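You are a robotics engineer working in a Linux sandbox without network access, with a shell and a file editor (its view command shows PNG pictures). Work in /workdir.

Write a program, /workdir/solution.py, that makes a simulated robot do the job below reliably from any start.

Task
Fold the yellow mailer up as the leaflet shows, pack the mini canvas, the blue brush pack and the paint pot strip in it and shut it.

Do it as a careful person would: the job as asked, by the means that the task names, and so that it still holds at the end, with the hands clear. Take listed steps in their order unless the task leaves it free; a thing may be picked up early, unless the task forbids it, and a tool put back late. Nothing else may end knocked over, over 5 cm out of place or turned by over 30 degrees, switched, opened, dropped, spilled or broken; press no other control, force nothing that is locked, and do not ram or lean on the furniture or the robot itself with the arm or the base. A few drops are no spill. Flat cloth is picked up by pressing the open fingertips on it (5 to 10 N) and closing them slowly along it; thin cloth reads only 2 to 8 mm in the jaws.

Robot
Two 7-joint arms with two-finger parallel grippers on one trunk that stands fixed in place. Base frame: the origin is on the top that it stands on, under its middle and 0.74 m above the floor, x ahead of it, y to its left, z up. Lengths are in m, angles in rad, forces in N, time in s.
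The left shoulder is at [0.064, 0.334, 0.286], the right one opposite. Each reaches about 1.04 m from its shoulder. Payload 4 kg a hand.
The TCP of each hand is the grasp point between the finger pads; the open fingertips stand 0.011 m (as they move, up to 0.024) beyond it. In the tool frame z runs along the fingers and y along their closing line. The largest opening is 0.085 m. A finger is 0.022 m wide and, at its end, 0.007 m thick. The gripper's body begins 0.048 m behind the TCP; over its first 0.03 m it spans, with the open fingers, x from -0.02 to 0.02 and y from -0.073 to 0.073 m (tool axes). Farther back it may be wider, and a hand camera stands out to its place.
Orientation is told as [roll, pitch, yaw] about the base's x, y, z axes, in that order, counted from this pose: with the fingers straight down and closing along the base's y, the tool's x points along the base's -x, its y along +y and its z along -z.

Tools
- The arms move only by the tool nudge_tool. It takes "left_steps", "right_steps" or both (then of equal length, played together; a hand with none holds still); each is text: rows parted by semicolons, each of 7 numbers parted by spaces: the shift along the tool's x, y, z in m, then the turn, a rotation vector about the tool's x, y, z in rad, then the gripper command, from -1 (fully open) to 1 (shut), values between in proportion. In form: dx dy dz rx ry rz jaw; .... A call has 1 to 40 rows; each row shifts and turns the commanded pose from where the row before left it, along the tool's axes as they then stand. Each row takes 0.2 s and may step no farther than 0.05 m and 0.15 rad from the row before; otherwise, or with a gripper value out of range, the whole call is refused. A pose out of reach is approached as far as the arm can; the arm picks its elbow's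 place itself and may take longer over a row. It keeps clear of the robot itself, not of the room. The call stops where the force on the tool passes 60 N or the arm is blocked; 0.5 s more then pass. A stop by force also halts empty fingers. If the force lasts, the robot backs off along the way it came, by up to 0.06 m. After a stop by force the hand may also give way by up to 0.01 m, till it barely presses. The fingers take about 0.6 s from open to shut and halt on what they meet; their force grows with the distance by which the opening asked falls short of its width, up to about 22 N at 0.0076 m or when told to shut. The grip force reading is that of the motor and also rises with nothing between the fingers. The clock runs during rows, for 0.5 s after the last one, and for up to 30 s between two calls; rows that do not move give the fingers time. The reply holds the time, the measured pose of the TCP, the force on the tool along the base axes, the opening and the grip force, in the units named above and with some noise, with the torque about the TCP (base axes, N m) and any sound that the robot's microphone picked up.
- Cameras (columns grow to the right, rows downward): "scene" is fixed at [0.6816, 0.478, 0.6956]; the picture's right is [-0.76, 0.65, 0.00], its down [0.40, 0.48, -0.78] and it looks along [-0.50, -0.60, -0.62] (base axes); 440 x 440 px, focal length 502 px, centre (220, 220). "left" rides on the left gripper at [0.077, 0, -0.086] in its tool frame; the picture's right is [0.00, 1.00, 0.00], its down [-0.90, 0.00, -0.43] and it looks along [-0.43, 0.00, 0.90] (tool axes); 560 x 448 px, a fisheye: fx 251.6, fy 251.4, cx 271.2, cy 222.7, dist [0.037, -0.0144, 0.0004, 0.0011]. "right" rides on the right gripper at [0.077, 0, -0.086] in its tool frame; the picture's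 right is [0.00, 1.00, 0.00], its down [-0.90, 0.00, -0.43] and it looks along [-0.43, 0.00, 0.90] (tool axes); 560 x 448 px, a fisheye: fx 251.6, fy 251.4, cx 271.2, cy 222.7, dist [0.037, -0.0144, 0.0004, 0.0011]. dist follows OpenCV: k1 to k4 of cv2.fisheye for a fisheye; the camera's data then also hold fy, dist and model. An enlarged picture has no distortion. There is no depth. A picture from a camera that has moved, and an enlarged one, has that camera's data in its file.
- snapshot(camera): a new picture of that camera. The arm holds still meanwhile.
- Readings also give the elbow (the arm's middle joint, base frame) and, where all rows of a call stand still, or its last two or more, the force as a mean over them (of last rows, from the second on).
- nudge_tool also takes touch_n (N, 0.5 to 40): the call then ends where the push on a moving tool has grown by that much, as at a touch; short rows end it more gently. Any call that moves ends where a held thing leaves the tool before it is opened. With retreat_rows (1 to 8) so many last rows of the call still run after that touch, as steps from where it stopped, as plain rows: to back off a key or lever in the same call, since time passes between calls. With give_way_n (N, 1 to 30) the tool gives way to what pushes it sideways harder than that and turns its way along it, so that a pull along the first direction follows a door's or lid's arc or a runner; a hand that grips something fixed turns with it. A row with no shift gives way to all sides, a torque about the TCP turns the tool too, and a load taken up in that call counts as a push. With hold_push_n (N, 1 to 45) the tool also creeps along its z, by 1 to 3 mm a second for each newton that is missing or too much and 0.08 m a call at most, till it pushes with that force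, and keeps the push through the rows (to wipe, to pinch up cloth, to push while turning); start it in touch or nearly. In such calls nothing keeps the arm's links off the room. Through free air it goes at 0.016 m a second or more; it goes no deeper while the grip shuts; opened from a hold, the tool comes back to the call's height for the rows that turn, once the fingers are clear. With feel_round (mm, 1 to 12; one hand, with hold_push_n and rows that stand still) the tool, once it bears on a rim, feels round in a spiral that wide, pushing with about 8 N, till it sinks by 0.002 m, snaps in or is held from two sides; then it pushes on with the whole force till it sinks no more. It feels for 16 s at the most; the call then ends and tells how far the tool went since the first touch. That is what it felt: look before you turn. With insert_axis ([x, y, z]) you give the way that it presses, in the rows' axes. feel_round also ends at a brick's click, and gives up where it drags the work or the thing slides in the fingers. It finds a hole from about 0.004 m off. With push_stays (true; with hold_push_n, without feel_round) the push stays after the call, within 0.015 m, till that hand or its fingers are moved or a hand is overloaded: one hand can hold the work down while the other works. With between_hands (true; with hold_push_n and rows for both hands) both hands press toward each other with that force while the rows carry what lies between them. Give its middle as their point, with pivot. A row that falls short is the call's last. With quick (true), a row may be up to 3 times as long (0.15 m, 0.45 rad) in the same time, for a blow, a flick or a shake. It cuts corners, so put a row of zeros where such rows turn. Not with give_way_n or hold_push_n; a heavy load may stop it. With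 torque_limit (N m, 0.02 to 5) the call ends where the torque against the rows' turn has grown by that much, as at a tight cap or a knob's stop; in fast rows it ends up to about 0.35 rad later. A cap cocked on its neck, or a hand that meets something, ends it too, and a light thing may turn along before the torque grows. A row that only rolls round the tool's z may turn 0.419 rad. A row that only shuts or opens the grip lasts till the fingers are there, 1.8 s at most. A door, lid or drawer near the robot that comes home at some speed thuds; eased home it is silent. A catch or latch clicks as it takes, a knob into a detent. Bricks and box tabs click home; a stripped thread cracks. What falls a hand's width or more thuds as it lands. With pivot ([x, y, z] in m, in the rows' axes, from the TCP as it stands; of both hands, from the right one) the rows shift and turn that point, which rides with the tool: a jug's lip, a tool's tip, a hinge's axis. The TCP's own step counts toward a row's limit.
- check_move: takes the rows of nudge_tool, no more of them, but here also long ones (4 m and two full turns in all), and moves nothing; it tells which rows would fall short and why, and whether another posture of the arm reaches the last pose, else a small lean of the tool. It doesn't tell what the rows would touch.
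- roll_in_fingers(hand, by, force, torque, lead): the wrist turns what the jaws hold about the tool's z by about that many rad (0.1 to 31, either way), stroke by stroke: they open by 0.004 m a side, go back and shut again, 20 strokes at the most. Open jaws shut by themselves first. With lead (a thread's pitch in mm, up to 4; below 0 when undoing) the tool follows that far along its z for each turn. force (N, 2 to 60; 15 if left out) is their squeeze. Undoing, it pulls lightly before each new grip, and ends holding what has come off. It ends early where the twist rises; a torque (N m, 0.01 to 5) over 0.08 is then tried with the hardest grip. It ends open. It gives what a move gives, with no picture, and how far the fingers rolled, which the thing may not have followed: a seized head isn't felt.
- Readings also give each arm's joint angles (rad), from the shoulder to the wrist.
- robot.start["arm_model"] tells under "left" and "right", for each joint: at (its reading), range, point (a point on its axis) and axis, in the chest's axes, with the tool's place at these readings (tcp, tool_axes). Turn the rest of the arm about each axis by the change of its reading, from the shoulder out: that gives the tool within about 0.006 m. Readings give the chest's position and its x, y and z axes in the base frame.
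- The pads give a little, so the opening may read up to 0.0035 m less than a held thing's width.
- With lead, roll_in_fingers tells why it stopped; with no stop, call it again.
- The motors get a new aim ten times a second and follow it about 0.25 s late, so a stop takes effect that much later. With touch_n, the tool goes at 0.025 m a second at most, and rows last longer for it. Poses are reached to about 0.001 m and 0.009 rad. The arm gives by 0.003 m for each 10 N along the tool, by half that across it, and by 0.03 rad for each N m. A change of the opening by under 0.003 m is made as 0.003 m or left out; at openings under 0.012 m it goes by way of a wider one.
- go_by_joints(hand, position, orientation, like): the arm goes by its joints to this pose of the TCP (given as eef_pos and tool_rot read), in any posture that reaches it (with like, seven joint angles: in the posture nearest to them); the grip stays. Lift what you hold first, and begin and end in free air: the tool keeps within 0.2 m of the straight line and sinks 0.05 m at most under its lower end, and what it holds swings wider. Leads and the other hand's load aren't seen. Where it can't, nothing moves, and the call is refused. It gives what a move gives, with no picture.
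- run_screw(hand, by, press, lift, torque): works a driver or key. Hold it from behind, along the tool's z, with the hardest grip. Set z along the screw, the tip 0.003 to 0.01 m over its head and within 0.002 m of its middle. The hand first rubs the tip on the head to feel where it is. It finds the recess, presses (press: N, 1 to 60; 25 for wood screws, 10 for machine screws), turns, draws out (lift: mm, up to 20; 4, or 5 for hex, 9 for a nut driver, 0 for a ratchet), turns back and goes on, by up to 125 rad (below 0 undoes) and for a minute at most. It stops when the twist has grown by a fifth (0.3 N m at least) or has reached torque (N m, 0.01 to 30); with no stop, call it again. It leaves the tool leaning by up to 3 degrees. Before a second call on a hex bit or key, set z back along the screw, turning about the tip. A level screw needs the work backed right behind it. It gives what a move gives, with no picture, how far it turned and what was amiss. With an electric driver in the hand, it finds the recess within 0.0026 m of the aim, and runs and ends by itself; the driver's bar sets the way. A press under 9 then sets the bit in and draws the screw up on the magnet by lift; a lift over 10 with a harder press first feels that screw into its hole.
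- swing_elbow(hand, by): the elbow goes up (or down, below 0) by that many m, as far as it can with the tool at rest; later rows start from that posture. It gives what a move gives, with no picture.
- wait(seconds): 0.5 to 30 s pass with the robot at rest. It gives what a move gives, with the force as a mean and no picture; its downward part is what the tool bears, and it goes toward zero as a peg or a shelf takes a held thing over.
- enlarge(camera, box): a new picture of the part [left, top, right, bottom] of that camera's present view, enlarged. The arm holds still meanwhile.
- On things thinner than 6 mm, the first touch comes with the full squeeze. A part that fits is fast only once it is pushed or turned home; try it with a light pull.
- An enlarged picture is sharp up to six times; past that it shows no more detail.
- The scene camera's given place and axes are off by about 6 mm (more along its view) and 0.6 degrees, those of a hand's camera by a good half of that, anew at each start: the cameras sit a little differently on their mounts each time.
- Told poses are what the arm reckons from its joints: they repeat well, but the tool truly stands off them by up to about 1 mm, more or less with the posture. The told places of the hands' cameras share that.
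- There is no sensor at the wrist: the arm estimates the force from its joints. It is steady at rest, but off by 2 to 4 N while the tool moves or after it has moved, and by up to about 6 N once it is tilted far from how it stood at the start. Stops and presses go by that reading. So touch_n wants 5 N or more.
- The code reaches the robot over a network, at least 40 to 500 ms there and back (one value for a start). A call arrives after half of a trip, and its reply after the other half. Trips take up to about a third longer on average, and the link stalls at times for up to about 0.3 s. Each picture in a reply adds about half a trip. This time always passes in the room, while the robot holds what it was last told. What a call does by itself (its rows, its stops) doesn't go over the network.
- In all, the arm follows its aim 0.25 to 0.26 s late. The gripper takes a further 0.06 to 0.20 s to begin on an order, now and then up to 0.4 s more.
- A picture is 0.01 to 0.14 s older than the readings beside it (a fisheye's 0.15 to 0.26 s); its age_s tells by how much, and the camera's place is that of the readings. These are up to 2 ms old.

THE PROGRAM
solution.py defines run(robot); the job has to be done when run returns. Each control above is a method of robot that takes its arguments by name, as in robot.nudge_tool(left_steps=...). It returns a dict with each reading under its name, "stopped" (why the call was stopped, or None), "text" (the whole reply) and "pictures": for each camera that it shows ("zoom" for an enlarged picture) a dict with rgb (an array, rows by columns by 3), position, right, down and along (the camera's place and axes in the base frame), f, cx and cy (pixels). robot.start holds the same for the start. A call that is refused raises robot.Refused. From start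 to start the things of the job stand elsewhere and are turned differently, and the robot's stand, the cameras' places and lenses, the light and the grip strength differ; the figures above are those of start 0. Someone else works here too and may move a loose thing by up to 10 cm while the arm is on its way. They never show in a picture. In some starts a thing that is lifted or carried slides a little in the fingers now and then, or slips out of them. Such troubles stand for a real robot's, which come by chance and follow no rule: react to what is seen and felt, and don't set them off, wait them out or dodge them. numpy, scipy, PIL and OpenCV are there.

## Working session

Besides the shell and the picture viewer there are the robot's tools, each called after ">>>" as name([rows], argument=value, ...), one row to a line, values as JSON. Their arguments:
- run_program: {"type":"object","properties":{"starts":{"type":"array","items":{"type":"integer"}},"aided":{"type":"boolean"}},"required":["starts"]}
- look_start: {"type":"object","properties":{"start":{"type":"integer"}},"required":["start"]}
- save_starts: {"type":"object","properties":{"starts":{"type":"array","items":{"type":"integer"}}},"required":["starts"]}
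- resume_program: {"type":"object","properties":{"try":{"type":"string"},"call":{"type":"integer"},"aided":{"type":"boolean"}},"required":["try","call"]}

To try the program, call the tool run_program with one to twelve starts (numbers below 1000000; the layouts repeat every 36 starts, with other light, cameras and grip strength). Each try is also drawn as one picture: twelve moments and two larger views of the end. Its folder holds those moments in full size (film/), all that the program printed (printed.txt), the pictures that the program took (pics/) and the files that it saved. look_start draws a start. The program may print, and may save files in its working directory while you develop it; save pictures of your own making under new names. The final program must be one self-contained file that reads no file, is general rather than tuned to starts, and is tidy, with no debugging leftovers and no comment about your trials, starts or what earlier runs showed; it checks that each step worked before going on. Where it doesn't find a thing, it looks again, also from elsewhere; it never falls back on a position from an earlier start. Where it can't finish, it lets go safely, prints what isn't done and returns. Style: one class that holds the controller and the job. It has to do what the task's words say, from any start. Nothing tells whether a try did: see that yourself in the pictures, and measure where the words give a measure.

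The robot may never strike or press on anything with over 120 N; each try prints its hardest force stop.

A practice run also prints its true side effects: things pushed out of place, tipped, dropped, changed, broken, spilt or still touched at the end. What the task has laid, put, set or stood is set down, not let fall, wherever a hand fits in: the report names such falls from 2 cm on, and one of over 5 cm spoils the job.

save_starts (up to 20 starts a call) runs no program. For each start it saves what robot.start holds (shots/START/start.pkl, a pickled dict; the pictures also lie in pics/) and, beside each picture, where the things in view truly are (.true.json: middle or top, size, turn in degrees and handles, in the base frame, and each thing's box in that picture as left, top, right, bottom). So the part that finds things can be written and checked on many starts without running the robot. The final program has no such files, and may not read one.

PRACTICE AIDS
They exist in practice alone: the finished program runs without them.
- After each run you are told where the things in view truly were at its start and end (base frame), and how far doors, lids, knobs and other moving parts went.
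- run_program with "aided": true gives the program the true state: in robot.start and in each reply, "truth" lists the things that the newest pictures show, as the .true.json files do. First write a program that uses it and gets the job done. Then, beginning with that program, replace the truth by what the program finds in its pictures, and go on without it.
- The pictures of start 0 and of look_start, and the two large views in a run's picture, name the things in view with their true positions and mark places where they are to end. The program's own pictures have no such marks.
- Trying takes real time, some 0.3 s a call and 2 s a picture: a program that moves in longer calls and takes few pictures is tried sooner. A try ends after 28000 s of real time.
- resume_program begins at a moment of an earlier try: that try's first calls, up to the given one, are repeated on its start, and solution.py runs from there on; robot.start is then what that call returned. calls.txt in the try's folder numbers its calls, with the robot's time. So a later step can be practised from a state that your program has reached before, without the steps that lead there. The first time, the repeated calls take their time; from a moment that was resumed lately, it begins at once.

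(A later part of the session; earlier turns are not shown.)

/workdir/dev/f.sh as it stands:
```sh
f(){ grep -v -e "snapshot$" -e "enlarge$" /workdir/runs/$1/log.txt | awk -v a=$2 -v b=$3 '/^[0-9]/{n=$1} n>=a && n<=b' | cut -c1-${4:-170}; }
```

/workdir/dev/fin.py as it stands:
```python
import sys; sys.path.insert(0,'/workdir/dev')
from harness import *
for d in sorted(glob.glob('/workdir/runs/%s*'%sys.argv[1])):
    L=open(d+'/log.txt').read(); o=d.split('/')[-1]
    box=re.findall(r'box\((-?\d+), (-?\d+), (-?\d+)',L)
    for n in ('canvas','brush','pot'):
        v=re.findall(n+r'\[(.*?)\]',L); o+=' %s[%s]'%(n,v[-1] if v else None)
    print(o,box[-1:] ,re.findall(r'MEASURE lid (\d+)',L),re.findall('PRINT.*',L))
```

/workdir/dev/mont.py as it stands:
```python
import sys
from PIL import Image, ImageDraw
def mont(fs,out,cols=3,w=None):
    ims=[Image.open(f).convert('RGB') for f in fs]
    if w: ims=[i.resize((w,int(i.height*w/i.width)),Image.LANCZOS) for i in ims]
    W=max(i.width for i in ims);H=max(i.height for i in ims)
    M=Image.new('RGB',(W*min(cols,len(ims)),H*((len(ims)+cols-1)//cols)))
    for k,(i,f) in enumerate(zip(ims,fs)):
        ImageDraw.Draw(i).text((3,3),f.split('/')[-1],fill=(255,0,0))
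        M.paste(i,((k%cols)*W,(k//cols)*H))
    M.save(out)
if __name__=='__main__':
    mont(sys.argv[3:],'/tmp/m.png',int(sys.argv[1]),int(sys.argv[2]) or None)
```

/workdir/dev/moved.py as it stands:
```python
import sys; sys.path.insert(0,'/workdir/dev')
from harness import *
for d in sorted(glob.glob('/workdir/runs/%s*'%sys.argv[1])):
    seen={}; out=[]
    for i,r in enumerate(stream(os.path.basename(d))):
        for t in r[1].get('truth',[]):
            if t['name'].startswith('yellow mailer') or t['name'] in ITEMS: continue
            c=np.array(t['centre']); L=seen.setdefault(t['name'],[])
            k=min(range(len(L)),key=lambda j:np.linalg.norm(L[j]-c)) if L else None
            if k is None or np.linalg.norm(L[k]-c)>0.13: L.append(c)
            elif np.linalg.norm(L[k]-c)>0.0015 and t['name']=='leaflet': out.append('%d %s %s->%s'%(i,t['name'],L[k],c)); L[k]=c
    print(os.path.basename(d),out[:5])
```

>>> run_program(starts=[364,365,400,401,409,410,411,413], aided=true)

```text
start 364: the program ran to its end; ended at 1001 s after 580 calls; force stops 0; side effects: none; picture: runs/081_start364/film.png
truly, at the start (base frame, m): yellow mailer middle [0.157, 0.109, 0.002], turned -95.0 degrees; mini canvas middle [0.431, -0.129, 0.008], turned -9.0 degrees; yellow mailer inside top [0.161, 0.109, 0.003], turned -95.0 degrees; blue brush pack middle [0.211, 0.65, 0.008], turned -137.0 degrees; paint pot strip middle [0.07, -0.23, 0.009], turned 178.0 degrees; leaflet middle [0.499, 0.615, 0.133], turned -93.0 degrees; yellow mailer right lid wing middle [0.348, -0.028, 0.002], turned to 0.0 degrees (shut 90.0, open 0.0); yellow mailer lid middle [0.357, 0.092, 0.002], turned to -0.0 degrees (shut 90.0, open 0.0); yellow mailer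 tuck flap middle [0.453, 0.084, 0.002], turned to -0.0 degrees (shut 90.0, open 0.0); yellow mailer back wall middle [0.258, 0.1, 0.002], turned to -0.0 degrees (shut 90.0, open 0.0); yellow mailer right back ear middle [0.246, -0.028, 0.002], turned to 0.0 degrees (shut 90.0, open 0.0); yellow mailer left lid wing middle [0.368, 0.212, 0.002], turned to 0.0 degrees (shut 90.0, open 0.0); yellow mailer left back ear middle [0.267, 0.229, 0.002], turned to 0.0 degrees (shut 90.0, open 0.0); yellow mailer right outer wall middle [0.145, -0.032, 0.002], turned to -0.0 degrees (shut 90.0, open 0.0); yellow mailer right wall top middle [0.142, -0.072, 0.002], turned to 0.0 degrees (shut 90.0, open 0.0); yellow mailer right inner wall middle [0.138, -0.112, 0.002], turned to 0.0 degrees (shut 90.0, open 0.0)
truly, at the end (base frame, m): yellow mailer middle [0.301, -0.238, 0.002], turned 90.0 degrees; mini canvas middle [0.537, -0.388, 0.008], turned -90.0 degrees; yellow mailer inside top [0.297, -0.238, 0.003], turned 90.0 degrees; blue brush pack middle [0.211, 0.65, 0.008], turned -137.0 degrees; paint pot strip middle [0.464, 0.317, 0.009], turned 75.0 degrees; leaflet middle [0.499, 0.615, 0.133], turned -93.0 degrees; yellow mailer left wall top middle [0.301, -0.339, 0.077], turned to 90.2 degrees (shut 90.0, open 0.0); yellow mailer tuck flap middle [0.235, -0.238, 0.235], turned to 0.1 degrees (shut 90.0, open 0.0); yellow mailer left lid wing middle [0.236, -0.358, 0.139], turned to 0.1 degrees (shut 90.0, open 0.0); yellow mailer front wall middle [0.365, -0.239, 0.039], turned to 90.0 degrees (shut 90.0, open 0.0); yellow mailer left outer wall middle [0.301, -0.342, 0.039], turned to 89.6 degrees (shut 90.0, open 0.0); yellow mailer left inner wall middle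 [0.301, -0.335, 0.04], turned to 89.2 degrees (shut 90.0, open 0.0); yellow mailer lid middle [0.236, -0.238, 0.139], turned to -0.0 degrees (shut 90.0, open 0.0); yellow mailer right wall top middle [0.302, -0.138, 0.077], turned to 87.3 degrees (shut 90.0, open 0.0); yellow mailer back wall middle [0.237, -0.238, 0.039], turned to 89.4 degrees (shut 90.0, open 0.0); yellow mailer right inner wall middle [0.302, -0.142, 0.04], turned to 92.1 degrees (shut 90.0, open 0.0)
truly, parts that move: yellow mailer right lid wing turns from 90 (shut) to 0 (open) degrees: 0 at the start, 0 to 0.3 on the way, 0.2 at the end; yellow mailer lid turns from 90 (shut) to 0 (open) degrees: -0 at the start, -0.4 to -0 on the way, -0 at the end; yellow mailer tuck flap turns from 90 (shut) to 0 (open) degrees: -0 at the start, -0 to 0.1 on the way, 0.1 at the end; yellow mailer back wall turns from 90 (shut) to 0 (open) degrees: -0 at the start, -0 to 89.4 on the way, 89.4 at the end; yellow mailer right back ear turns from 90 (shut) to 0 (open) degrees: 0 at the start, 0 to 164.4 on the way, 90 at the end; yellow mailer left lid wing turns from 90 (shut) to 0 (open) degrees: 0 at the start, 0 to 0.2 on the way, 0.1 at the end; yellow mailer left back ear turns from 90 (shut) to 0 (open) degrees: 0 at the start, 0 to 165.3 on the way, 89.6 at the end; yellow mailer right outer wall turns from 90 (shut) to 0 (open) degrees: -0 at the start, -0 to 90.5 on the way, 89.6 at the end

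start 365: the program ran to its end; ended at 1079 s after 585 calls; force stops 0; side effects: none; picture: runs/081_start365/film.png
truly, at the start (base frame, m): yellow mailer middle [0.192, 0.169, 0.002], turned -92.0 degrees; mini canvas middle [0.23, -0.153, 0.008], turned -129.0 degrees; yellow mailer inside top [0.196, 0.169, 0.003], turned -92.0 degrees; blue brush pack middle [0.221, 0.527, 0.008], turned 21.0 degrees; paint pot strip middle [0.042, -0.153, 0.009], turned -147.0 degrees; leaflet middle [0.473, 0.593, 0.133], turned -101.0 degrees; yellow mailer right lid wing middle [0.389, 0.041, 0.002], turned to 0.0 degrees (shut 90.0, open 0.0); yellow mailer right back ear middle [0.287, 0.036, 0.002], turned to 0.0 degrees (shut 90.0, open 0.0); yellow mailer lid middle [0.393, 0.161, 0.002], turned to -0.0 degrees (shut 90.0, open 0.0); yellow mailer back wall middle [0.293, 0.165, 0.002], turned to -0.0 degrees (shut 90.0, open 0.0); yellow mailer tuck flap middle [0.489, 0.158, 0.002], turned to -0.0 degrees (shut 90.0, open 0.0); yellow mailer right outer wall middle [0.187, 0.028, 0.002], turned to -0.0 degrees (shut 90.0, open 0.0); yellow mailer right wall top middle [0.185, -0.013, 0.002], turned to 0.0 degrees (shut 90.0, open 0.0); yellow mailer right inner wall middle [0.184, -0.053, 0.002], turned to 0.0 degrees (shut 90.0, open 0.0); yellow mailer left lid wing middle [0.398, 0.282, 0.002], turned to 0.0 degrees (shut 90.0, open 0.0); yellow mailer right front ear middle [0.087, 0.044, 0.002], turned to -0.0 degrees (shut 90.0, open 0.0)
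truly, at the end (base frame, m): yellow mailer right wall top middle [0.296, -0.141, 0.077], turned to 88.4 degrees (shut 90.0, open 0.0); yellow mailer left wall top middle [0.296, -0.341, 0.077], turned to 87.8 degrees (shut 90.0, open 0.0); leaflet middle [0.463, -0.77, 0.133], turned -90.0 degrees; yellow mailer right outer wall middle [0.296, -0.137, 0.039], turned to 89.6 degrees (shut 90.0, open 0.0); yellow mailer left outer wall middle [0.296, -0.345, 0.039], turned to 89.6 degrees (shut 90.0, open 0.0); yellow mailer right inner wall middle [0.296, -0.145, 0.04], turned to 91.1 degrees (shut 90.0, open 0.0); yellow mailer left inner wall middle [0.296, -0.337, 0.04], turned to 91.6 degrees (shut 90.0, open 0.0); yellow mailer left lid wing middle [0.295, -0.329, 0.046], turned to 98.6 degrees (shut 90.0, open 0.0); yellow mailer right lid wing middle [0.294, -0.154, 0.046], turned to 99.5 degrees (shut 90.0, open 0.0); yellow mailer lid middle [0.295, -0.241, 0.074], turned to 91.2 degrees (shut 90.0, open 0.0); yellow mailer front wall middle [0.36, -0.241, 0.039], turned to 89.4 degrees (shut 90.0, open 0.0); yellow mailer tuck flap middle [0.357, -0.241, 0.038], turned to 88.4 degrees (shut 90.0, open 0.0); canvas ledge middle [0.144, -0.685, 0.011], turned -180.0 degrees; yellow mailer back wall middle [0.232, -0.241, 0.039], turned to 90.9 degrees (shut 90.0, open 0.0); easel head rail middle [0.144, -0.76, 0.007], turned 0.0 degrees
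truly, parts that move: yellow mailer right lid wing turns from 90 (shut) to 0 (open) degrees: 0 at the start, 0 to 172 on the way, 99.5 at the end; yellow mailer right back ear turns from 90 (shut) to 0 (open) degrees: 0 at the start, 0 to 165 on the way, 89.6 at the end; yellow mailer lid turns from 90 (shut) to 0 (open) degrees: -0 at the start, -54.7 to 91.2 on the way, 91.2 at the end; yellow mailer back wall turns from 90 (shut) to 0 (open) degrees: -0 at the start, -0.2 to 90.9 on the way, 90.9 at the end; yellow mailer tuck flap turns from 90 (shut) to 0 (open) degrees: -0 at the start, -0.6 to 111.8 on the way, 88.4 at the end; yellow mailer right outer wall turns from 90 (shut) to 0 (open) degrees: -0 at the start, -0 to 90.4 on the way, 89.6 at the end; yellow mailer right wall top turns from 90 (shut) to 0 (open) degrees: 0 at the start, 0 to 89.9 on the way, 88.4 at the end; yellow mailer right inner wall turns from 90 (shut) to 0 (open) degrees: 0 at the start, 0 to 123.3 on the way, 91.1 at the end

start 400: the program ran to its end; ended at 1102 s after 578 calls; force stops 0; side effects: none; picture: runs/081_start400/film.png
truly, at the start (base frame, m): yellow mailer middle [0.157, 0.109, 0.002], turned -95.0 degrees; mini canvas middle [0.431, -0.129, 0.008], turned -9.0 degrees; yellow mailer inside top [0.161, 0.108, 0.003], turned -95.0 degrees; blue brush pack middle [0.212, 0.65, 0.008], turned -137.0 degrees; paint pot strip middle [0.07, -0.23, 0.009], turned 178.0 degrees; leaflet middle [0.5, 0.615, 0.133], turned -93.0 degrees; yellow mailer right lid wing middle [0.348, -0.028, 0.002], turned to 0.0 degrees (shut 90.0, open 0.0); yellow mailer lid middle [0.358, 0.092, 0.002], turned to -0.0 degrees (shut 90.0, open 0.0);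 yellow mailer tuck flap middle [0.453, 0.084, 0.002], turned to -0.0 degrees (shut 90.0, open 0.0); yellow mailer right back ear middle [0.246, -0.028, 0.002], turned to 0.0 degrees (shut 90.0, open 0.0); yellow mailer back wall middle [0.258, 0.1, 0.002], turned to -0.0 degrees (shut 90.0, open 0.0); yellow mailer left lid wing middle [0.368, 0.212, 0.002], turned to 0.0 degrees (shut 90.0, open 0.0); yellow mailer right outer wall middle [0.145, -0.032, 0.002], turned to -0.0 degrees (shut 90.0, open 0.0); yellow mailer right wall top middle [0.142, -0.072, 0.002], turned to 0.0 degrees (shut 90.0, open 0.0); yellow mailer left back ear middle [0.267, 0.229, 0.002], turned to 0.0 degrees (shut 90.0, open 0.0); yellow mailer right inner wall middle [0.138, -0.113, 0.002], turned to 0.0 degrees (shut 90.0, open 0.0)
truly, at the end (base frame, m): yellow mailer middle [0.301, -0.241, 0.002], turned 90.0 degrees; mini canvas middle [0.537, -0.383, 0.008], turned -89.0 degrees; yellow mailer inside top [0.297, -0.241, 0.003], turned 90.0 degrees; blue brush pack middle [0.212, 0.65, 0.008], turned -137.0 degrees; paint pot strip middle [0.468, 0.319, 0.009], turned 76.0 degrees; leaflet middle [0.5, 0.615, 0.133], turned -93.0 degrees; yellow mailer left wall top middle [0.301, -0.341, 0.077], turned to 90.5 degrees (shut 90.0, open 0.0); yellow mailer tuck flap middle [0.234, -0.241, 0.235], turned to 0.1 degrees (shut 90.0, open 0.0); yellow mailer left lid wing middle [0.236, -0.362, 0.139], turned to 0.2 degrees (shut 90.0, open 0.0); yellow mailer front wall middle [0.365, -0.241, 0.039], turned to 90.1 degrees (shut 90.0, open 0.0); yellow mailer left outer wall middle [0.301, -0.345, 0.039], turned to 89.6 degrees (shut 90.0, open 0.0); yellow mailer left inner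 wall middle [0.301, -0.338, 0.04], turned to 89.0 degrees (shut 90.0, open 0.0); yellow mailer lid middle [0.235, -0.241, 0.139], turned to -0.1 degrees (shut 90.0, open 0.0); yellow mailer left back ear middle [0.266, -0.341, 0.038], turned to 89.6 degrees (shut 90.0, open 0.0); yellow mailer right wall top middle [0.301, -0.141, 0.077], turned to 89.1 degrees (shut 90.0, open 0.0); yellow mailer back wall middle [0.237, -0.241, 0.039], turned to 89.4 degrees (shut 90.0, open 0.0)
truly, parts that move: yellow mailer right lid wing turns from 90 (shut) to 0 (open) degrees: 0 at the start, 0 to 0.2 on the way, 0.1 at the end; yellow mailer lid turns from 90 (shut) to 0 (open) degrees: -0 at the start, -0.5 to -0 on the way, -0.1 at the end; yellow mailer tuck flap turns from 90 (shut) to 0 (open) degrees: -0 at the start, -0 to 0.1 on the way, 0.1 at the end; yellow mailer right back ear turns from 90 (shut) to 0 (open) degrees: 0 at the start, 0 to 164 on the way, 89.6 at the end; yellow mailer back wall turns from 90 (shut) to 0 (open) degrees: -0 at the start, -0.1 to 89.4 on the way, 89.4 at the end; yellow mailer left lid wing turns from 90 (shut) to 0 (open) degrees: 0 at the start, 0 to 0.3 on the way, 0.2 at the end; yellow mailer right outer wall turns from 90 (shut) to 0 (open) degrees: -0 at the start, -0 to 90.4 on the way, 89.6 at the end; yellow mailer right wall top turns from 90 (shut) to 0 (open) degrees: 0 at the start, 0 to 90.2 on the way, 89.1 at the end

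start 401: the program ran to its end; ended at 1336 s after 585 calls; force stops 0; side effects: none; picture: runs/081_start401/film.png
truly, at the start (base frame, m): yellow mailer middle [0.192, 0.169, 0.002], turned -92.0 degrees; mini canvas middle [0.23, -0.153, 0.008], turned -129.0 degrees; yellow mailer inside top [0.196, 0.169, 0.003], turned -92.0 degrees; blue brush pack middle [0.221, 0.527, 0.008], turned 21.0 degrees; paint pot strip middle [0.042, -0.153, 0.009], turned -147.0 degrees; yellow mailer right lid wing middle [0.389, 0.041, 0.002], turned to 0.0 degrees (shut 90.0, open 0.0); leaflet middle [0.474, 0.593, 0.133], turned -101.0 degrees; yellow mailer right back ear middle [0.287, 0.036, 0.002], turned to 0.0 degrees (shut 90.0, open 0.0); yellow mailer lid middle [0.393, 0.161, 0.002], turned to -0.0 degrees (shut 90.0, open 0.0); yellow mailer back wall middle [0.294, 0.165, 0.002], turned to -0.0 degrees (shut 90.0, open 0.0); yellow mailer tuck flap middle [0.489, 0.158, 0.002], turned to -0.0 degrees (shut 90.0, open 0.0); yellow mailer right outer wall middle [0.187, 0.028, 0.002], turned to -0.0 degrees (shut 90.0, open 0.0); yellow mailer right wall top middle [0.185, -0.013, 0.002], turned to 0.0 degrees (shut 90.0, open 0.0); yellow mailer right inner wall middle [0.184, -0.053, 0.002], turned to 0.0 degrees (shut 90.0, open 0.0); yellow mailer left lid wing middle [0.398, 0.281, 0.002], turned to 0.0 degrees (shut 90.0, open 0.0); yellow mailer left back ear middle [0.297, 0.294, 0.002], turned to 0.0 degrees (shut 90.0, open 0.0)
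truly, at the end (base frame, m): yellow mailer right wall top middle [0.295, -0.139, 0.077], turned to 87.7 degrees (shut 90.0, open 0.0); yellow mailer left wall top middle [0.297, -0.34, 0.077], turned to 89.6 degrees (shut 90.0, open 0.0); leaflet middle [0.463, -0.77, 0.133], turned -90.0 degrees; yellow mailer right outer wall middle [0.295, -0.136, 0.039], turned to 89.7 degrees (shut 90.0, open 0.0); yellow mailer left outer wall middle [0.297, -0.343, 0.039], turned to 89.6 degrees (shut 90.0, open 0.0); yellow mailer right inner wall middle [0.295, -0.143, 0.04], turned to 91.7 degrees (shut 90.0, open 0.0); yellow mailer right lid wing middle [0.294, -0.151, 0.046], turned to 97.9 degrees (shut 90.0, open 0.0); yellow mailer left inner wall middle [0.297, -0.336, 0.04], turned to 89.8 degrees (shut 90.0, open 0.0); yellow mailer left lid wing middle [0.296, -0.327, 0.046], turned to 98.4 degrees (shut 90.0, open 0.0); yellow mailer lid middle [0.296, -0.239, 0.074], turned to 91.2 degrees (shut 90.0, open 0.0); yellow mailer front wall middle [0.36, -0.239, 0.039], turned to 89.5 degrees (shut 90.0, open 0.0); canvas ledge middle [0.144, -0.685, 0.011], turned 180.0 degrees; yellow mailer back wall middle [0.233, -0.24, 0.039], turned to 90.9 degrees (shut 90.0, open 0.0); easel head rail middle [0.144, -0.76, 0.007], turned 0.0 degrees
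truly, parts that move: yellow mailer right lid wing turns from 90 (shut) to 0 (open) degrees: 0 at the start, 0 to 168.8 on the way, 97.9 at the end; yellow mailer right back ear turns from 90 (shut) to 0 (open) degrees: 0 at the start, 0 to 164.3 on the way, 89.8 at the end; yellow mailer lid turns from 90 (shut) to 0 (open) degrees: -0 at the start, -54.5 to 91.3 on the way, 91.2 at the end; yellow mailer back wall turns from 90 (shut) to 0 (open) degrees: -0 at the start, -0 to 90.9 on the way, 90.9 at the end; yellow mailer tuck flap turns from 90 (shut) to 0 (open) degrees: -0 at the start, -0.4 to 111.6 on the way, 88.4 at the end; yellow mailer right outer wall turns from 90 (shut) to 0 (open) degrees: -0 at the start, -0 to 90.4 on the way, 89.7 at the end; yellow mailer right wall top turns from 90 (shut) to 0 (open) degrees: 0 at the start, 0 to 89.6 on the way, 87.7 at the end; yellow mailer right inner wall turns from 90 (shut) to 0 (open) degrees: 0 at the start, 0 to 123.5 on the way, 91.7 at the end

start 409: the program ran to its end; ended at 1143 s after 583 calls; force stops 0; side effects: none; picture: runs/081_start409/film.png
truly, at the start (base frame, m): yellow mailer middle [0.205, 0.135, 0.002], turned -58.0 degrees; mini canvas middle [0.241, -0.249, 0.008], turned 165.0 degrees; yellow mailer inside top [0.209, 0.137, 0.003], turned -58.0 degrees; blue brush pack middle [0.041, 0.644, 0.008], turned 138.0 degrees; paint pot strip middle [0.122, -0.157, 0.009], turned -125.0 degrees; leaflet middle [0.404, 0.598, 0.133], turned -96.0 degrees; yellow mailer right back ear middle [0.359, 0.079, 0.002], turned to 0.0 degrees (shut 90.0, open 0.0); yellow mailer right wall top middle [0.302, -0.02, 0.002], turned to 0.0 degrees (shut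 90.0, open 0.0); yellow mailer right outer wall middle [0.28, 0.015, 0.002], turned to -0.0 degrees (shut 90.0, open 0.0); yellow mailer right inner wall middle [0.323, -0.054, 0.002], turned to 0.0 degrees (shut 90.0, open 0.0); yellow mailer right lid wing middle [0.44, 0.14, 0.002], turned to 0.0 degrees (shut 90.0, open 0.0); yellow mailer back wall middle [0.292, 0.189, 0.002], turned to -0.0 degrees (shut 90.0, open 0.0); yellow mailer left lid wing middle [0.312, 0.344, 0.002], turned to 0.0 degrees (shut 90.0, open 0.0); yellow mailer right front ear middle [0.189, -0.028, 0.002], turned to -0.0 degrees (shut 90.0, open 0.0); yellow mailer tuck flap middle [0.458, 0.293, 0.002], turned to -0.0 degrees (shut 90.0, open 0.0); yellow mailer lid middle [0.376, 0.242, 0.002], turned to -0.0 degrees (shut 90.0, open 0.0)
truly, at the end (base frame, m): yellow mailer right wall top middle [0.295, -0.14, 0.077], turned to 88.9 degrees (shut 90.0, open 0.0); yellow mailer left wall top middle [0.294, -0.34, 0.077], turned to 88.7 degrees (shut 90.0, open 0.0); leaflet middle [0.463, -0.77, 0.133], turned -90.0 degrees; yellow mailer right outer wall middle [0.295, -0.136, 0.039], turned to 89.6 degrees (shut 90.0, open 0.0); yellow mailer left outer wall middle [0.294, -0.343, 0.039], turned to 89.6 degrees (shut 90.0, open 0.0); yellow mailer right lid wing middle [0.294, -0.152, 0.046], turned to 97.5 degrees (shut 90.0, open 0.0); yellow mailer right inner wall middle [0.295, -0.144, 0.04], turned to 90.6 degrees (shut 90.0, open 0.0); yellow mailer left inner wall middle [0.294, -0.336, 0.04], turned to 90.8 degrees (shut 90.0, open 0.0); yellow mailer left lid wing middle [0.293, -0.327, 0.046], turned to 99.3 degrees (shut 90.0, open 0.0); yellow mailer lid middle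 [0.294, -0.24, 0.074], turned to 91.3 degrees (shut 90.0, open 0.0); yellow mailer front wall middle [0.359, -0.24, 0.039], turned to 89.5 degrees (shut 90.0, open 0.0); canvas ledge middle [0.144, -0.685, 0.011], turned 180.0 degrees; yellow mailer back wall middle [0.231, -0.24, 0.039], turned to 90.8 degrees (shut 90.0, open 0.0); easel head rail middle [0.144, -0.76, 0.007], turned 0.0 degrees
truly, parts that move: yellow mailer right back ear turns from 90 (shut) to 0 (open) degrees: 0 at the start, 0 to 164.4 on the way, 89.6 at the end; yellow mailer right wall top turns from 90 (shut) to 0 (open) degrees: 0 at the start, 0 to 90.7 on the way, 88.9 at the end; yellow mailer right outer wall turns from 90 (shut) to 0 (open) degrees: -0 at the start, -0 to 90.4 on the way, 89.6 at the end; yellow mailer right inner wall turns from 90 (shut) to 0 (open) degrees: 0 at the start, 0 to 125 on the way, 90.6 at the end; yellow mailer right lid wing turns from 90 (shut) to 0 (open) degrees: 0 at the start, 0 to 168.8 on the way, 97.5 at the end; yellow mailer back wall turns from 90 (shut) to 0 (open) degrees: -0 at the start, -0.3 to 90.8 on the way, 90.8 at the end; yellow mailer left lid wing turns from 90 (shut) to 0 (open) degrees: 0 at the start, 0 to 172 on the way, 99.3 at the end; yellow mailer right front ear turns from 90 (shut) to 0 (open) degrees: -0 at the start, -26.6 to 153.8 on the way, 89.6 at the end

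start 410: the program ran to its end; ended at 1062 s after 585 calls; force stops 0; side effects: none; picture: runs/081_start410/film.png
truly, at the start (base frame, m): yellow mailer middle [0.24, -0.033, 0.002], turned -65.0 degrees; mini canvas middle [0.186, -0.299, 0.008], turned 80.0 degrees; yellow mailer inside top [0.243, -0.031, 0.003], turned -65.0 degrees; blue brush pack middle [0.17, 0.425, 0.008], turned 23.0 degrees; paint pot strip middle [0.027, -0.161, 0.009], turned 86.0 degrees; yellow mailer right inner wall middle [0.335, -0.234, 0.002], turned to 0.0 degrees (shut 90.0, open 0.0); yellow mailer left lid wing middle [0.371, 0.162, 0.002], turned to 0.0 degrees (shut 90.0, open 0.0); yellow mailer right wall top middle [0.317, -0.197, 0.002], turned to 0.0 degrees (shut 90.0, open 0.0); yellow mailer tuck flap middle [0.509, 0.094, 0.002], turned to -0.0 degrees (shut 90.0, open 0.0); yellow mailer lid middle [0.422, 0.053, 0.002], turned to -0.0 degrees (shut 90.0, open 0.0); yellow mailer right back ear middle [0.385, -0.107, 0.002], turned to 0.0 degrees (shut 90.0, open 0.0); yellow mailer right outer wall middle [0.3, -0.16, 0.002], turned to -0.0 degrees (shut 90.0, open 0.0); yellow mailer right lid wing middle [0.473, -0.055, 0.002], turned to 0.0 degrees (shut 90.0, open 0.0); yellow mailer left back ear middle [0.275, 0.126, 0.002], turned to 0.0 degrees (shut 90.0, open 0.0); yellow mailer back wall middle [0.332, 0.011, 0.002], turned to -0.0 degrees (shut 90.0, open 0.0); yellow mailer right front ear middle [0.204, -0.192, 0.002], turned to -0.0 degrees (shut 90.0, open 0.0)
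truly, at the end (base frame, m): yellow mailer right wall top middle [0.294, -0.139, 0.077], turned to 87.8 degrees (shut 90.0, open 0.0); yellow mailer left wall top middle [0.287, -0.34, 0.077], turned to 90.4 degrees (shut 90.0, open 0.0); yellow mailer right outer wall middle [0.294, -0.136, 0.039], turned to 89.6 degrees (shut 90.0, open 0.0); yellow mailer right inner wall middle [0.294, -0.143, 0.04], turned to 91.7 degrees (shut 90.0, open 0.0); yellow mailer right lid wing middle [0.292, -0.151, 0.046], turned to 97.3 degrees (shut 90.0, open 0.0); yellow mailer left outer wall middle [0.287, -0.343, 0.039], turned to 89.6 degrees (shut 90.0, open 0.0); yellow mailer left lid wing middle [0.286, -0.328, 0.046], turned to 96.2 degrees (shut 90.0, open 0.0); yellow mailer left inner wall middle [0.287, -0.336, 0.04], turned to 89.1 degrees (shut 90.0, open 0.0); yellow mailer lid middle [0.29, -0.239, 0.074], turned to 91.5 degrees (shut 90.0, open 0.0); yellow mailer front wall middle [0.355, -0.242, 0.039], turned to 89.7 degrees (shut 90.0, open 0.0); leaflet middle [0.463, -0.87, 0.133], turned -90.0 degrees; yellow mailer back wall middle [0.227, -0.237, 0.039], turned to 90.7 degrees (shut 90.0, open 0.0)
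truly, parts that move: yellow mailer right inner wall turns from 90 (shut) to 0 (open) degrees: 0 at the start, 0 to 124.3 on the way, 91.7 at the end; yellow mailer left lid wing turns from 90 (shut) to 0 (open) degrees: 0 at the start, 0 to 167.5 on the way, 96.2 at the end; yellow mailer right wall top turns from 90 (shut) to 0 (open) degrees: 0 at the start, 0 to 88.5 on the way, 87.8 at the end; yellow mailer tuck flap turns from 90 (shut) to 0 (open) degrees: -0 at the start, -0.9 to 111.4 on the way, 88.2 at the end; yellow mailer lid turns from 90 (shut) to 0 (open) degrees: -0 at the start, -54.5 to 91.5 on the way, 91.5 at the end; yellow mailer right back ear turns from 90 (shut) to 0 (open) degrees: 0 at the start, 0 to 163.1 on the way, 89.6 at the end; yellow mailer right outer wall turns from 90 (shut) to 0 (open) degrees: -0 at the start, -0.1 to 90.4 on the way, 89.6 at the end; yellow mailer right lid wing turns from 90 (shut) to 0 (open) degrees: 0 at the start, 0 to 170.1 on the way, 97.3 at the end

start 411: the program ran to its end; ended at 1154 s after 590 calls; force stops 0; side effects: none; picture: runs/081_start411/film.png
truly, at the start (base frame, m): yellow mailer middle [0.202, 0.144, 0.002], turned -83.0 degrees; mini canvas middle [0.257, -0.2, 0.008], turned -127.0 degrees; yellow mailer inside top [0.206, 0.145, 0.003], turned -83.0 degrees; blue brush pack middle [0.241, 0.53, 0.008], turned -34.0 degrees; paint pot strip middle [0.096, -0.164, 0.009], turned -74.0 degrees; leaflet middle [0.469, 0.588, 0.133], turned -91.0 degrees; yellow mailer right lid wing middle [0.417, 0.051, 0.002], turned to 0.0 degrees (shut 90.0, open 0.0); yellow mailer right back ear middle [0.318, 0.029, 0.002], turned to 0.0 degrees (shut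 90.0, open 0.0); yellow mailer lid middle [0.402, 0.17, 0.002], turned to -0.0 degrees (shut 90.0, open 0.0); yellow mailer back wall middle [0.303, 0.157, 0.002], turned to -0.0 degrees (shut 90.0, open 0.0); yellow mailer right outer wall middle [0.22, 0.004, 0.002], turned to -0.0 degrees (shut 90.0, open 0.0); yellow mailer right wall top middle [0.225, -0.036, 0.002], turned to 0.0 degrees (shut 90.0, open 0.0); yellow mailer right inner wall middle [0.23, -0.076, 0.002], turned to 0.0 degrees (shut 90.0, open 0.0); yellow mailer tuck flap middle [0.497, 0.182, 0.002], turned to -0.0 degrees (shut 90.0, open 0.0); yellow mailer left lid wing middle [0.387, 0.289, 0.002], turned to 0.0 degrees (shut 90.0, open 0.0); yellow mailer right front ear middle [0.119, 0.004, 0.002], turned to -0.0 degrees (shut 90.0, open 0.0)
truly, at the end (base frame, m): yellow mailer left wall top middle [0.295, -0.341, 0.077], turned to 88.9 degrees (shut 90.0, open 0.0); yellow mailer right wall top middle [0.294, -0.141, 0.077], turned to 89.6 degrees (shut 90.0, open 0.0); leaflet middle [0.463, -0.77, 0.133], turned -90.0 degrees; yellow mailer left outer wall middle [0.295, -0.345, 0.039], turned to 89.6 degrees (shut 90.0, open 0.0); yellow mailer left inner wall middle [0.295, -0.337, 0.04], turned to 90.5 degrees (shut 90.0, open 0.0); yellow mailer left lid wing middle [0.294, -0.329, 0.046], turned to 99.3 degrees (shut 90.0, open 0.0); yellow mailer right outer wall middle [0.294, -0.138, 0.039], turned to 89.6 degrees (shut 90.0, open 0.0); yellow mailer right lid wing middle [0.293, -0.153, 0.046], turned to 97.4 degrees (shut 90.0, open 0.0); yellow mailer right inner wall middle [0.294, -0.145, 0.04], turned to 89.8 degrees (shut 90.0, open 0.0); yellow mailer lid middle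 [0.294, -0.241, 0.074], turned to 91.2 degrees (shut 90.0, open 0.0); yellow mailer front wall middle [0.359, -0.241, 0.039], turned to 89.4 degrees (shut 90.0, open 0.0); canvas ledge middle [0.144, -0.685, 0.011], turned -180.0 degrees; yellow mailer back wall middle [0.231, -0.241, 0.039], turned to 90.9 degrees (shut 90.0, open 0.0)
truly, parts that move: yellow mailer right lid wing turns from 90 (shut) to 0 (open) degrees: 0 at the start, 0 to 169 on the way, 97.4 at the end; yellow mailer right back ear turns from 90 (shut) to 0 (open) degrees: 0 at the start, 0 to 164.7 on the way, 89.6 at the end; yellow mailer lid turns from 90 (shut) to 0 (open) degrees: -0 at the start, -54.2 to 91.2 on the way, 91.2 at the end; yellow mailer back wall turns from 90 (shut) to 0 (open) degrees: -0 at the start, -0.2 to 90.9 on the way, 90.9 at the end; yellow mailer right outer wall turns from 90 (shut) to 0 (open) degrees: -0 at the start, -0 to 90.4 on the way, 89.6 at the end; yellow mailer right wall top turns from 90 (shut) to 0 (open) degrees: 0 at the start, 0 to 91.3 on the way, 89.6 at the end; yellow mailer right inner wall turns from 90 (shut) to 0 (open) degrees: 0 at the start, 0 to 124.6 on the way, 89.8 at the end; yellow mailer tuck flap turns from 90 (shut) to 0 (open) degrees: -0 at the start, -0.4 to 112.3 on the way, 88.4 at the end

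start 413: the program ran to its end; ended at 1436 s after 632 calls; force stops 0; side effects: none; picture: runs/081_start413/film.png
truly, at the start (base frame, m): yellow mailer middle [0.233, 0.075, 0.002], turned -102.0 degrees; mini canvas middle [0.311, -0.285, 0.008], turned -124.0 degrees; yellow mailer inside top [0.237, 0.075, 0.003], turned -102.0 degrees; blue brush pack middle [0.171, 0.428, 0.008], turned -88.0 degrees; paint pot strip middle [0.04, -0.167, 0.009], turned -41.0 degrees; leaflet middle [0.5, 0.453, 0.133], turned -92.0 degrees; yellow mailer right lid wing middle [0.406, -0.083, 0.002], turned to 0.0 degrees (shut 90.0, open 0.0); yellow mailer lid middle [0.43, 0.035, 0.002], turned to -0.0 degrees (shut 90.0, open 0.0); yellow mailer tuck flap middle [0.525, 0.016, 0.002], turned to -0.0 degrees (shut 90.0, open 0.0); yellow mailer left lid wing middle [0.455, 0.153, 0.002], turned to 0.0 degrees (shut 90.0, open 0.0); yellow mailer left inner wall middle [0.277, 0.293, 0.002], turned to 0.0 degrees (shut 90.0, open 0.0); yellow mailer right back ear middle [0.305, -0.071, 0.002], turned to 0.0 degrees (shut 90.0, open 0.0); yellow mailer left back ear middle [0.357, 0.182, 0.002], turned to 0.0 degrees (shut 90.0, open 0.0); yellow mailer left wall top middle [0.269, 0.254, 0.002], turned to 0.0 degrees (shut 90.0, open 0.0); yellow mailer back wall middle [0.333, 0.055, 0.002], turned to -0.0 degrees (shut 90.0, open 0.0); yellow mailer left outer wall middle [0.261, 0.214, 0.002], turned to -0.0 degrees (shut 90.0, open 0.0)
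truly, at the end (base frame, m): yellow mailer left wall top middle [0.294, -0.341, 0.077], turned to 89.6 degrees (shut 90.0, open 0.0); yellow mailer right wall top middle [0.291, -0.141, 0.077], turned to 89.1 degrees (shut 90.0, open 0.0); yellow mailer left outer wall middle [0.294, -0.345, 0.039], turned to 89.6 degrees (shut 90.0, open 0.0); yellow mailer right outer wall middle [0.291, -0.138, 0.039], turned to 89.6 degrees (shut 90.0, open 0.0); yellow mailer left inner wall middle [0.294, -0.338, 0.04], turned to 89.9 degrees (shut 90.0, open 0.0); yellow mailer left lid wing middle [0.292, -0.329, 0.046], turned to 98.6 degrees (shut 90.0, open 0.0); yellow mailer right inner wall middle [0.291, -0.145, 0.04], turned to 90.3 degrees (shut 90.0, open 0.0); yellow mailer right lid wing middle [0.29, -0.154, 0.046], turned to 99.0 degrees (shut 90.0, open 0.0); yellow mailer lid middle [0.292, -0.241, 0.074], turned to 91.2 degrees (shut 90.0, open 0.0); yellow mailer front wall middle [0.357, -0.24, 0.039], turned to 89.4 degrees (shut 90.0, open 0.0); leaflet middle [0.463, -0.87, 0.133], turned -90.0 degrees; yellow mailer back wall middle [0.229, -0.242, 0.039], turned to 90.9 degrees (shut 90.0, open 0.0)
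truly, parts that move: yellow mailer right lid wing turns from 90 (shut) to 0 (open) degrees: 0 at the start, 0 to 170.8 on the way, 99 at the end; yellow mailer lid turns from 90 (shut) to 0 (open) degrees: -0 at the start, -54.4 to 91.2 on the way, 91.2 at the end; yellow mailer tuck flap turns from 90 (shut) to 0 (open) degrees: -0 at the start, -0.4 to 112.1 on the way, 88.5 at the end; yellow mailer left lid wing turns from 90 (shut) to 0 (open) degrees: 0 at the start, 0 to 171 on the way, 98.6 at the end; yellow mailer left inner wall turns from 90 (shut) to 0 (open) degrees: 0 at the start, 0 to 125.2 on the way, 89.9 at the end; yellow mailer right back ear turns from 90 (shut) to 0 (open) degrees: 0 at the start, 0 to 162.5 on the way, 89.6 at the end; yellow mailer left back ear turns from 90 (shut) to 0 (open) degrees: 0 at the start, 0 to 165.3 on the way, 89.6 at the end; yellow mailer left wall top turns from 90 (shut) to 0 (open) degrees: 0 at the start, 0 to 91.5 on the way, 89.6 at the end
```

```bash
cd /workdir; . dev/f.sh; f 081_start364 30 52 260; echo ...;  f 081_start364 138 146 260; python dev/fin.py 081; python dev/moved.py 081; python dev/high.py 081; grep -c PRINT runs/081*/log.txt; grep -A12 PRINT runs/081_start4{01,13}/log.txt | cut -c1-250 | head -40
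```

```text
30 96 unwind<hover go_by_joints right [-0.1 0.1 -0.5 1.7 0.1 1.3 -0.5] -> [0.3 0.1 -0.2 1.7 0. 1.3 -0.4]
FIT clear<fold 587 [0.3 0.4 0. ] 
FIND mini canvas 1.26 [ 432. -134.  352.] [ 1. -5.  0.]
FIND mini canvas 1.37 [ 432. -130.  352.] [ 1. -2.  0.]
FIND paint pot strip 0.96 [  72. -227.  180.] [2. 3. 2.]
FIND paint pot strip 1.22 [  73. -230.  178.] [ 3. -1.  0.]
34 105 hover<park R tip[610 246 310] e[1 0 2] F[0 -2 0] w85.0
35 106 hover<park L tip[-427 157 309] e[-1 0 0] F[1 2 2] w85.0
36 106 reaches<reaches check_move ['every row is in reach']
CHOSE right [ 0.432 -0.13   0.023] ((0, 0, 0),) n 18 top 0.32
37 112 pick<attempt R tip[215 291 108] e[1 -2 -1] F[0 0 -1] w85.0
FIND mini canvas 1.33 [ 430. -130.  352.] [-1. -2.  0.]
39 114 pick<attempt R tip[214 290 33] e[0 -2 -1] F[-1 -1 0] w85.0
40 116 pick<attempt R tip[215 291 11] e[0 -2 -1] F[0 -2 0] w85.0
41 118 grip<pick R tip[215 290 2] e[0 -2 -1] F[0 -1 1] w54.1
42 119 pick<attempt R tip[215 290 22] e[0 -2 -1] F[0 -2 -1] w54.1 canvas[431 -131 28 -8 0]
43 119 reaches<reaches check_move ['every row is in reach']
CHOSE right [ 0.54  -0.385  0.32 ] (array([ 0.54  , -0.385 ,  4.7124]),) n 19 top 0.32
44 125 put_aside<attempt R tip[458 423 33] e[0 -1 0] F[-1 0 -2] w54.1 canvas[540 -388 39 -89 0]
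45 128 put_aside<attempt R tip[458 423 12] e[0 -1 1] F[1 -2 0] w54.1 STOP stopped in row 6 (right hand): the force on the tool changed by as much as was asked; the commanded pose now l canvas[539 -388 18 -90 0]
46 128 reaches<reaches check_move ['right hand would fall short: row 37, 38, 39 (row 37: joint 4 at its end (1 is at the shoulder); short by 0.039 m and 0.0 rad; no clear posture reaches the last pose from here; it does with the tool tu']
47 128 reaches<reaches check_move ['right hand would fall short: row 32, 33, 34 (row 32: joint 4 at its end (1 is at the shoulder); short by 0.039 m and 0.0 rad; no clear posture reaches the last pose from here; it does with the tool tu']
48 128 reaches<reaches check_move ['right hand would fall short: row 20, 21 (row 20: joint 4 at its end (1 is at the shoulder); short by 0.039 m and 0.0 rad; no clear posture reaches the last pose from here; it does with the tool turned']
49 128 reaches<reaches check_move ['right hand would fall short: row 20, 21 (row 20: joint 4 at its end (1 is at the shoulder); short by 0.039 m and 0.0 rad; no clear posture reaches the last pose from here; it does with the tool turned']
50 128 reaches<reaches check_move ['right hand would fall short: row 33, 34 (row 33: joint 4 at its end (1 is at the shoulder); short by 0.032 m and 0.0 rad; no clear posture reaches the last pose from here; it does with the tool turned']
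51 128 reaches<reaches check_move ['right hand would fall short: row 33, 34 (row 33: joint 4 at its end (1 is at the shoulder); short by 0.032 m and 0.0 rad; no clear posture reaches the last pose from here; it does with the tool turned']
52 128 reaches<reaches check_move ['right hand would fall short: row 35, 36, 37, 38 (row 35: joint 4 at its end (1 is at the shoulder); short by 0.022 m and 0.0 rad; no clear posture reaches the last pose from here; it does with the too']
...
141 174 hover<park R tip[610 247 308] e[0 0 -1] F[-1 -2 -1] w84.8
142 175 hover<park L tip[-427 156 309] e[0 0 0] F[0 3 2] w85.0
143 175 reaches<reaches check_move ['every row is in reach']
CHOSE right [ 0.075 -0.223  0.028] ((0, 45, 20),) n 42 top 0.32
144 186 pick<attempt R tip[343 -66 224] e[1 -1 1] F[0 -2 0] w66.9
145 188 pick<attempt R tip[343 -66 109] e[0 -2 1] F[0 -4 -1] w66.9
FIND paint pot strip 1.32 [  72. -230.  178.] [ 2. -1.  0.]
081_start364 canvas[537 -388 8 -90 0] brush[211 650 8 -137 0] pot[464 317 9 75 0] [('301', '-238', '90')] [] ['PRINT Trying again: no hand reaches there.', 'PRINT Trying again: the mini canvas could not be picked up.', 'PRINT Trying again: the mini canvas could not be picked up.', 'PRINT Trying again: the mini canvas could not be picked up.', 'PRINT Trying again: the mini canvas could not be picked up.', 'PRINT Trying again: the mini canvas could not be picked up.', 'PRINT Trying again: the mini canvas could not be picked up.', 'PRINT Trying again: the mini canvas could not be picked up.', 'PRINT Trying again: the mini canvas could not be picked up.', 'PRINT Not done: packing the three things, shutting it (the mini canvas could not be packed).']
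081_start365 canvas[297 -239 11 0 0] brush[299 -244 27 -90 0] pot[298 -239 44 -90 0] [('296', '-241', '90')] ['91', '88'] []
081_start400 canvas[537 -383 8 -89 0] brush[212 650 8 -137 0] pot[469 320 9 76 0] [('301', '-241', '90')] [] ['PRINT Trying again: no hand reaches there.', 'PRINT Trying again: the mini canvas could not be picked up.', 'PRINT Trying again: the mini canvas could not be picked up.', 'PRINT Trying again: the mini canvas could not be picked up.', 'PRINT Trying again: the mini canvas could not be picked up.', 'PRINT Trying again: the mini canvas could not be picked up.', 'PRINT Trying again: the mini canvas could not be picked up.', 'PRINT Trying again: the mini canvas could not be picked up.', 'PRINT Trying again: the mini canvas could not be picked up.', 'PRINT Not done: packing the three things, shutting it (the mini canvas could not be packed).']
081_start401 canvas[305 -238 11 1 0] brush[298 -237 27 -90 0] pot[299 -237 44 -89 0] [('296', '-239', '90')] ['89', '88'] []
081_start409 canvas[302 -243 11 -180 0] brush[297 -240 27 90 0] pot[296 -242 44 -90 0] [('295', '-240', '90')] ['90', '85'] []
081_start410 canvas[292 -238 11 179 0] brush[292 -239 27 -91 0] pot[290 -240 44 90 0] [('291', '-239', '88')] ['89', '89'] []
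081_start411 canvas[298 -240 11 1 0] brush[296 -239 27 -90 0] pot[293 -241 44 90 0] [('294', '-241', '90')] ['89', '88'] []
081_start413 canvas[292 -239 11 2 0] brush[294 -240 27 -88 0] pot[294 -241 44 92 0] [('292', '-241', '91')] ['89', '88'] []
081_start364 []
081_start365 []
081_start400 []
081_start401 []
081_start409 []
081_start410 []
081_start411 []
081_start413 []
081_start413 17 SLIP (494, 0.08, 'row 26')
runs/081_start364/log.txt:10
runs/081_start365/log.txt:0
runs/081_start400/log.txt:10
runs/081_start401/log.txt:0
runs/081_start409/log.txt:0
runs/081_start410/log.txt:0
runs/081_start411/log.txt:0
runs/081_start413/log.txt:0
```

```bash
cd /workdir; bash dev/s.sh 081_start365 | cut -c1-220; bash dev/s.sh 081_start401 | cut -c1-220;  bash dev/s.sh 081_start413 | cut -c1-220; python dev/mont.py 4 400 runs/080_start365/pics/{523_left,524_right,532_left,533_right,534_zoom,546_right,570_right,571_zoom}.png
```

```text
== /workdir/runs/081_start365
28 FIND paint pot strip 1.04 [  50. -163.  221.] [  8. -10.   8.]
37 CHOSE left [ 0.23  -0.154  0.023] ((0, 0, 0),) n 27 top 0.32
44 CHOSE left [0.12  0.635 0.32 ] (([0.12  , 0.635 , 1.5708]),) n 41 top 0.32
58 CHOSE left [ 0.034 -0.16   0.027] ((0, 0, 0),) n 32 top 0.32
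65 CHOSE left [0.29  0.705 0.32 ] (([0.28  , 0.695 , 0.7854]),) n 53 top 0.32
405 CHOSE left [0.122 0.632 0.023] ((0, 0, 0),) n 26 top 0.32
431 CHOSE left [0.229 0.526 0.028] ((0, -15, 0),) n 10 top 0.32
438 CHOSE left [0.12  0.621 0.32 ] (([0.12  , 0.615 , 1.5708]),) n 12 top 0.32
446 CHOSE left [0.12  0.615 0.026] ((0, 0, 0),) n 24 top 0.32
471 CHOSE left [0.292 0.7   0.027] ((0, 0, 0),) n 10 top 0.32
585 DONE
585 real 1508
== /workdir/runs/081_start401
28 FIND paint pot strip 1.02 [  50. -165.  221.] [  8. -12.   8.]
37 CHOSE left [ 0.23  -0.154  0.023] ((0, 0, 0),) n 27 top 0.32
44 CHOSE left [0.12  0.635 0.32 ] (([0.12  , 0.635 , 1.5708]),) n 41 top 0.32
58 CHOSE left [ 0.036 -0.16   0.027] ((0, 0, 0),) n 32 top 0.32
65 CHOSE left [0.29  0.705 0.32 ] (([0.28  , 0.695 , 0.7854]),) n 45 top 0.32
406 CHOSE left [0.123 0.634 0.023] ((0, 0, 0),) n 24 top 0.32
432 CHOSE left [0.229 0.528 0.028] ((0, -15, 0),) n 10 top 0.32
439 CHOSE left [0.12  0.621 0.32 ] (([0.12  , 0.615 , 1.5708]),) n 12 top 0.32
447 CHOSE left [0.12  0.615 0.026] ((0, 0, 0),) n 24 top 0.32
472 CHOSE left [0.289 0.7   0.027] ((0, 0, 0),) n 10 top 0.32
585 DONE
585 real 1689
== /workdir/runs/081_start413
36 CHOSE right [ 0.313 -0.282  0.026] ((, -15, 0),) n 17 top 0.32
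43 CHOSE right [ 0.535 -0.505  0.32 ] (([ 0.54 , -0.505,  0.   ]),) n 59 top 0.32
59 CHOSE left [ 0.052 -0.177  0.027] ((0, 0, 0),) n 32 top 0.32
66 CHOSE left [0.3  0.49 0.32] (([0.3   , 0.475 , 1.5708]),) n 31 top 0.32
214 518 overbend<fold_front_ear R tip[-143 -61 48] e[-84 -9 -1] F[0 -1 -1] w3.6 STOP stopped in row 3 (right hand): the held thing left the tool; the commanded pose is no
270 637 overbend<fold_front_ear L tip[119 -31 54] e[60 24 4] F[2 1 0] w4.0 STOP stopped in row 15 (left hand): the held thing left the tool; the commanded pose is now the
308 FIT approach<raise_back_wall<fold_tray 372 [ 0.  -0.1  0.6] lbe 88/92 lwt 12/1 liw 13/22
314 FIT pull<raise_back_wall<fold_tray 178 [-1.   0.5 -0.2] lbe 88/92 lwt 11/1 liw 13/22
318 FIT pull<raise_back_wall<fold_tray 227 [ 0.1  1.2 -0.4] rbe 88/91 lbe 88/92 lwt 11/1 liw 14/22
325 FIT approach<roll_side<lock_side 352 [1.1 1.2 0.6] lbe 88/92 lwt 11/1 liw 14/22
400 CHOSE right [ 0.531 -0.506  0.026] ((0, 15, 0),) n 10 top 0.32
407 CHOSE right [ 0.435 -0.505  0.32 ] (([ 0.44 , -0.505,  0.   ]),) n 6 top 0.32
415 CHOSE right [ 0.44  -0.505  0.023] ((0, 0, 0),) n 7 top 0.32
440 CHOSE left [0.173 0.442 0.028] ((0, 35, 0),) n 23 top 0.32
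447 CHOSE left [0.169 0.626 0.32 ] (([0.16  , 0.635 , 2.3562]),) n 41 top 0.32
456 CHOSE left [0.16  0.635 0.026] ((0, 0, 0),) n 32 top 0.32
483 CHOSE left [0.302 0.487 0.027] ((0, 0, 0),) n 18 top 0.32
494 1126 put_in<stow L tip[503 49 56] e[231 54 9] F[2 1 0] w0.0 STOP stopped in row 26 (left hand): the held thing left the tool; the commanded pose is now the measured o
518 CHOSE right [0.258 0.273 0.027] ((0, 0, 0),) n 35 top 0.32
632 DONE
632 real 1805
```

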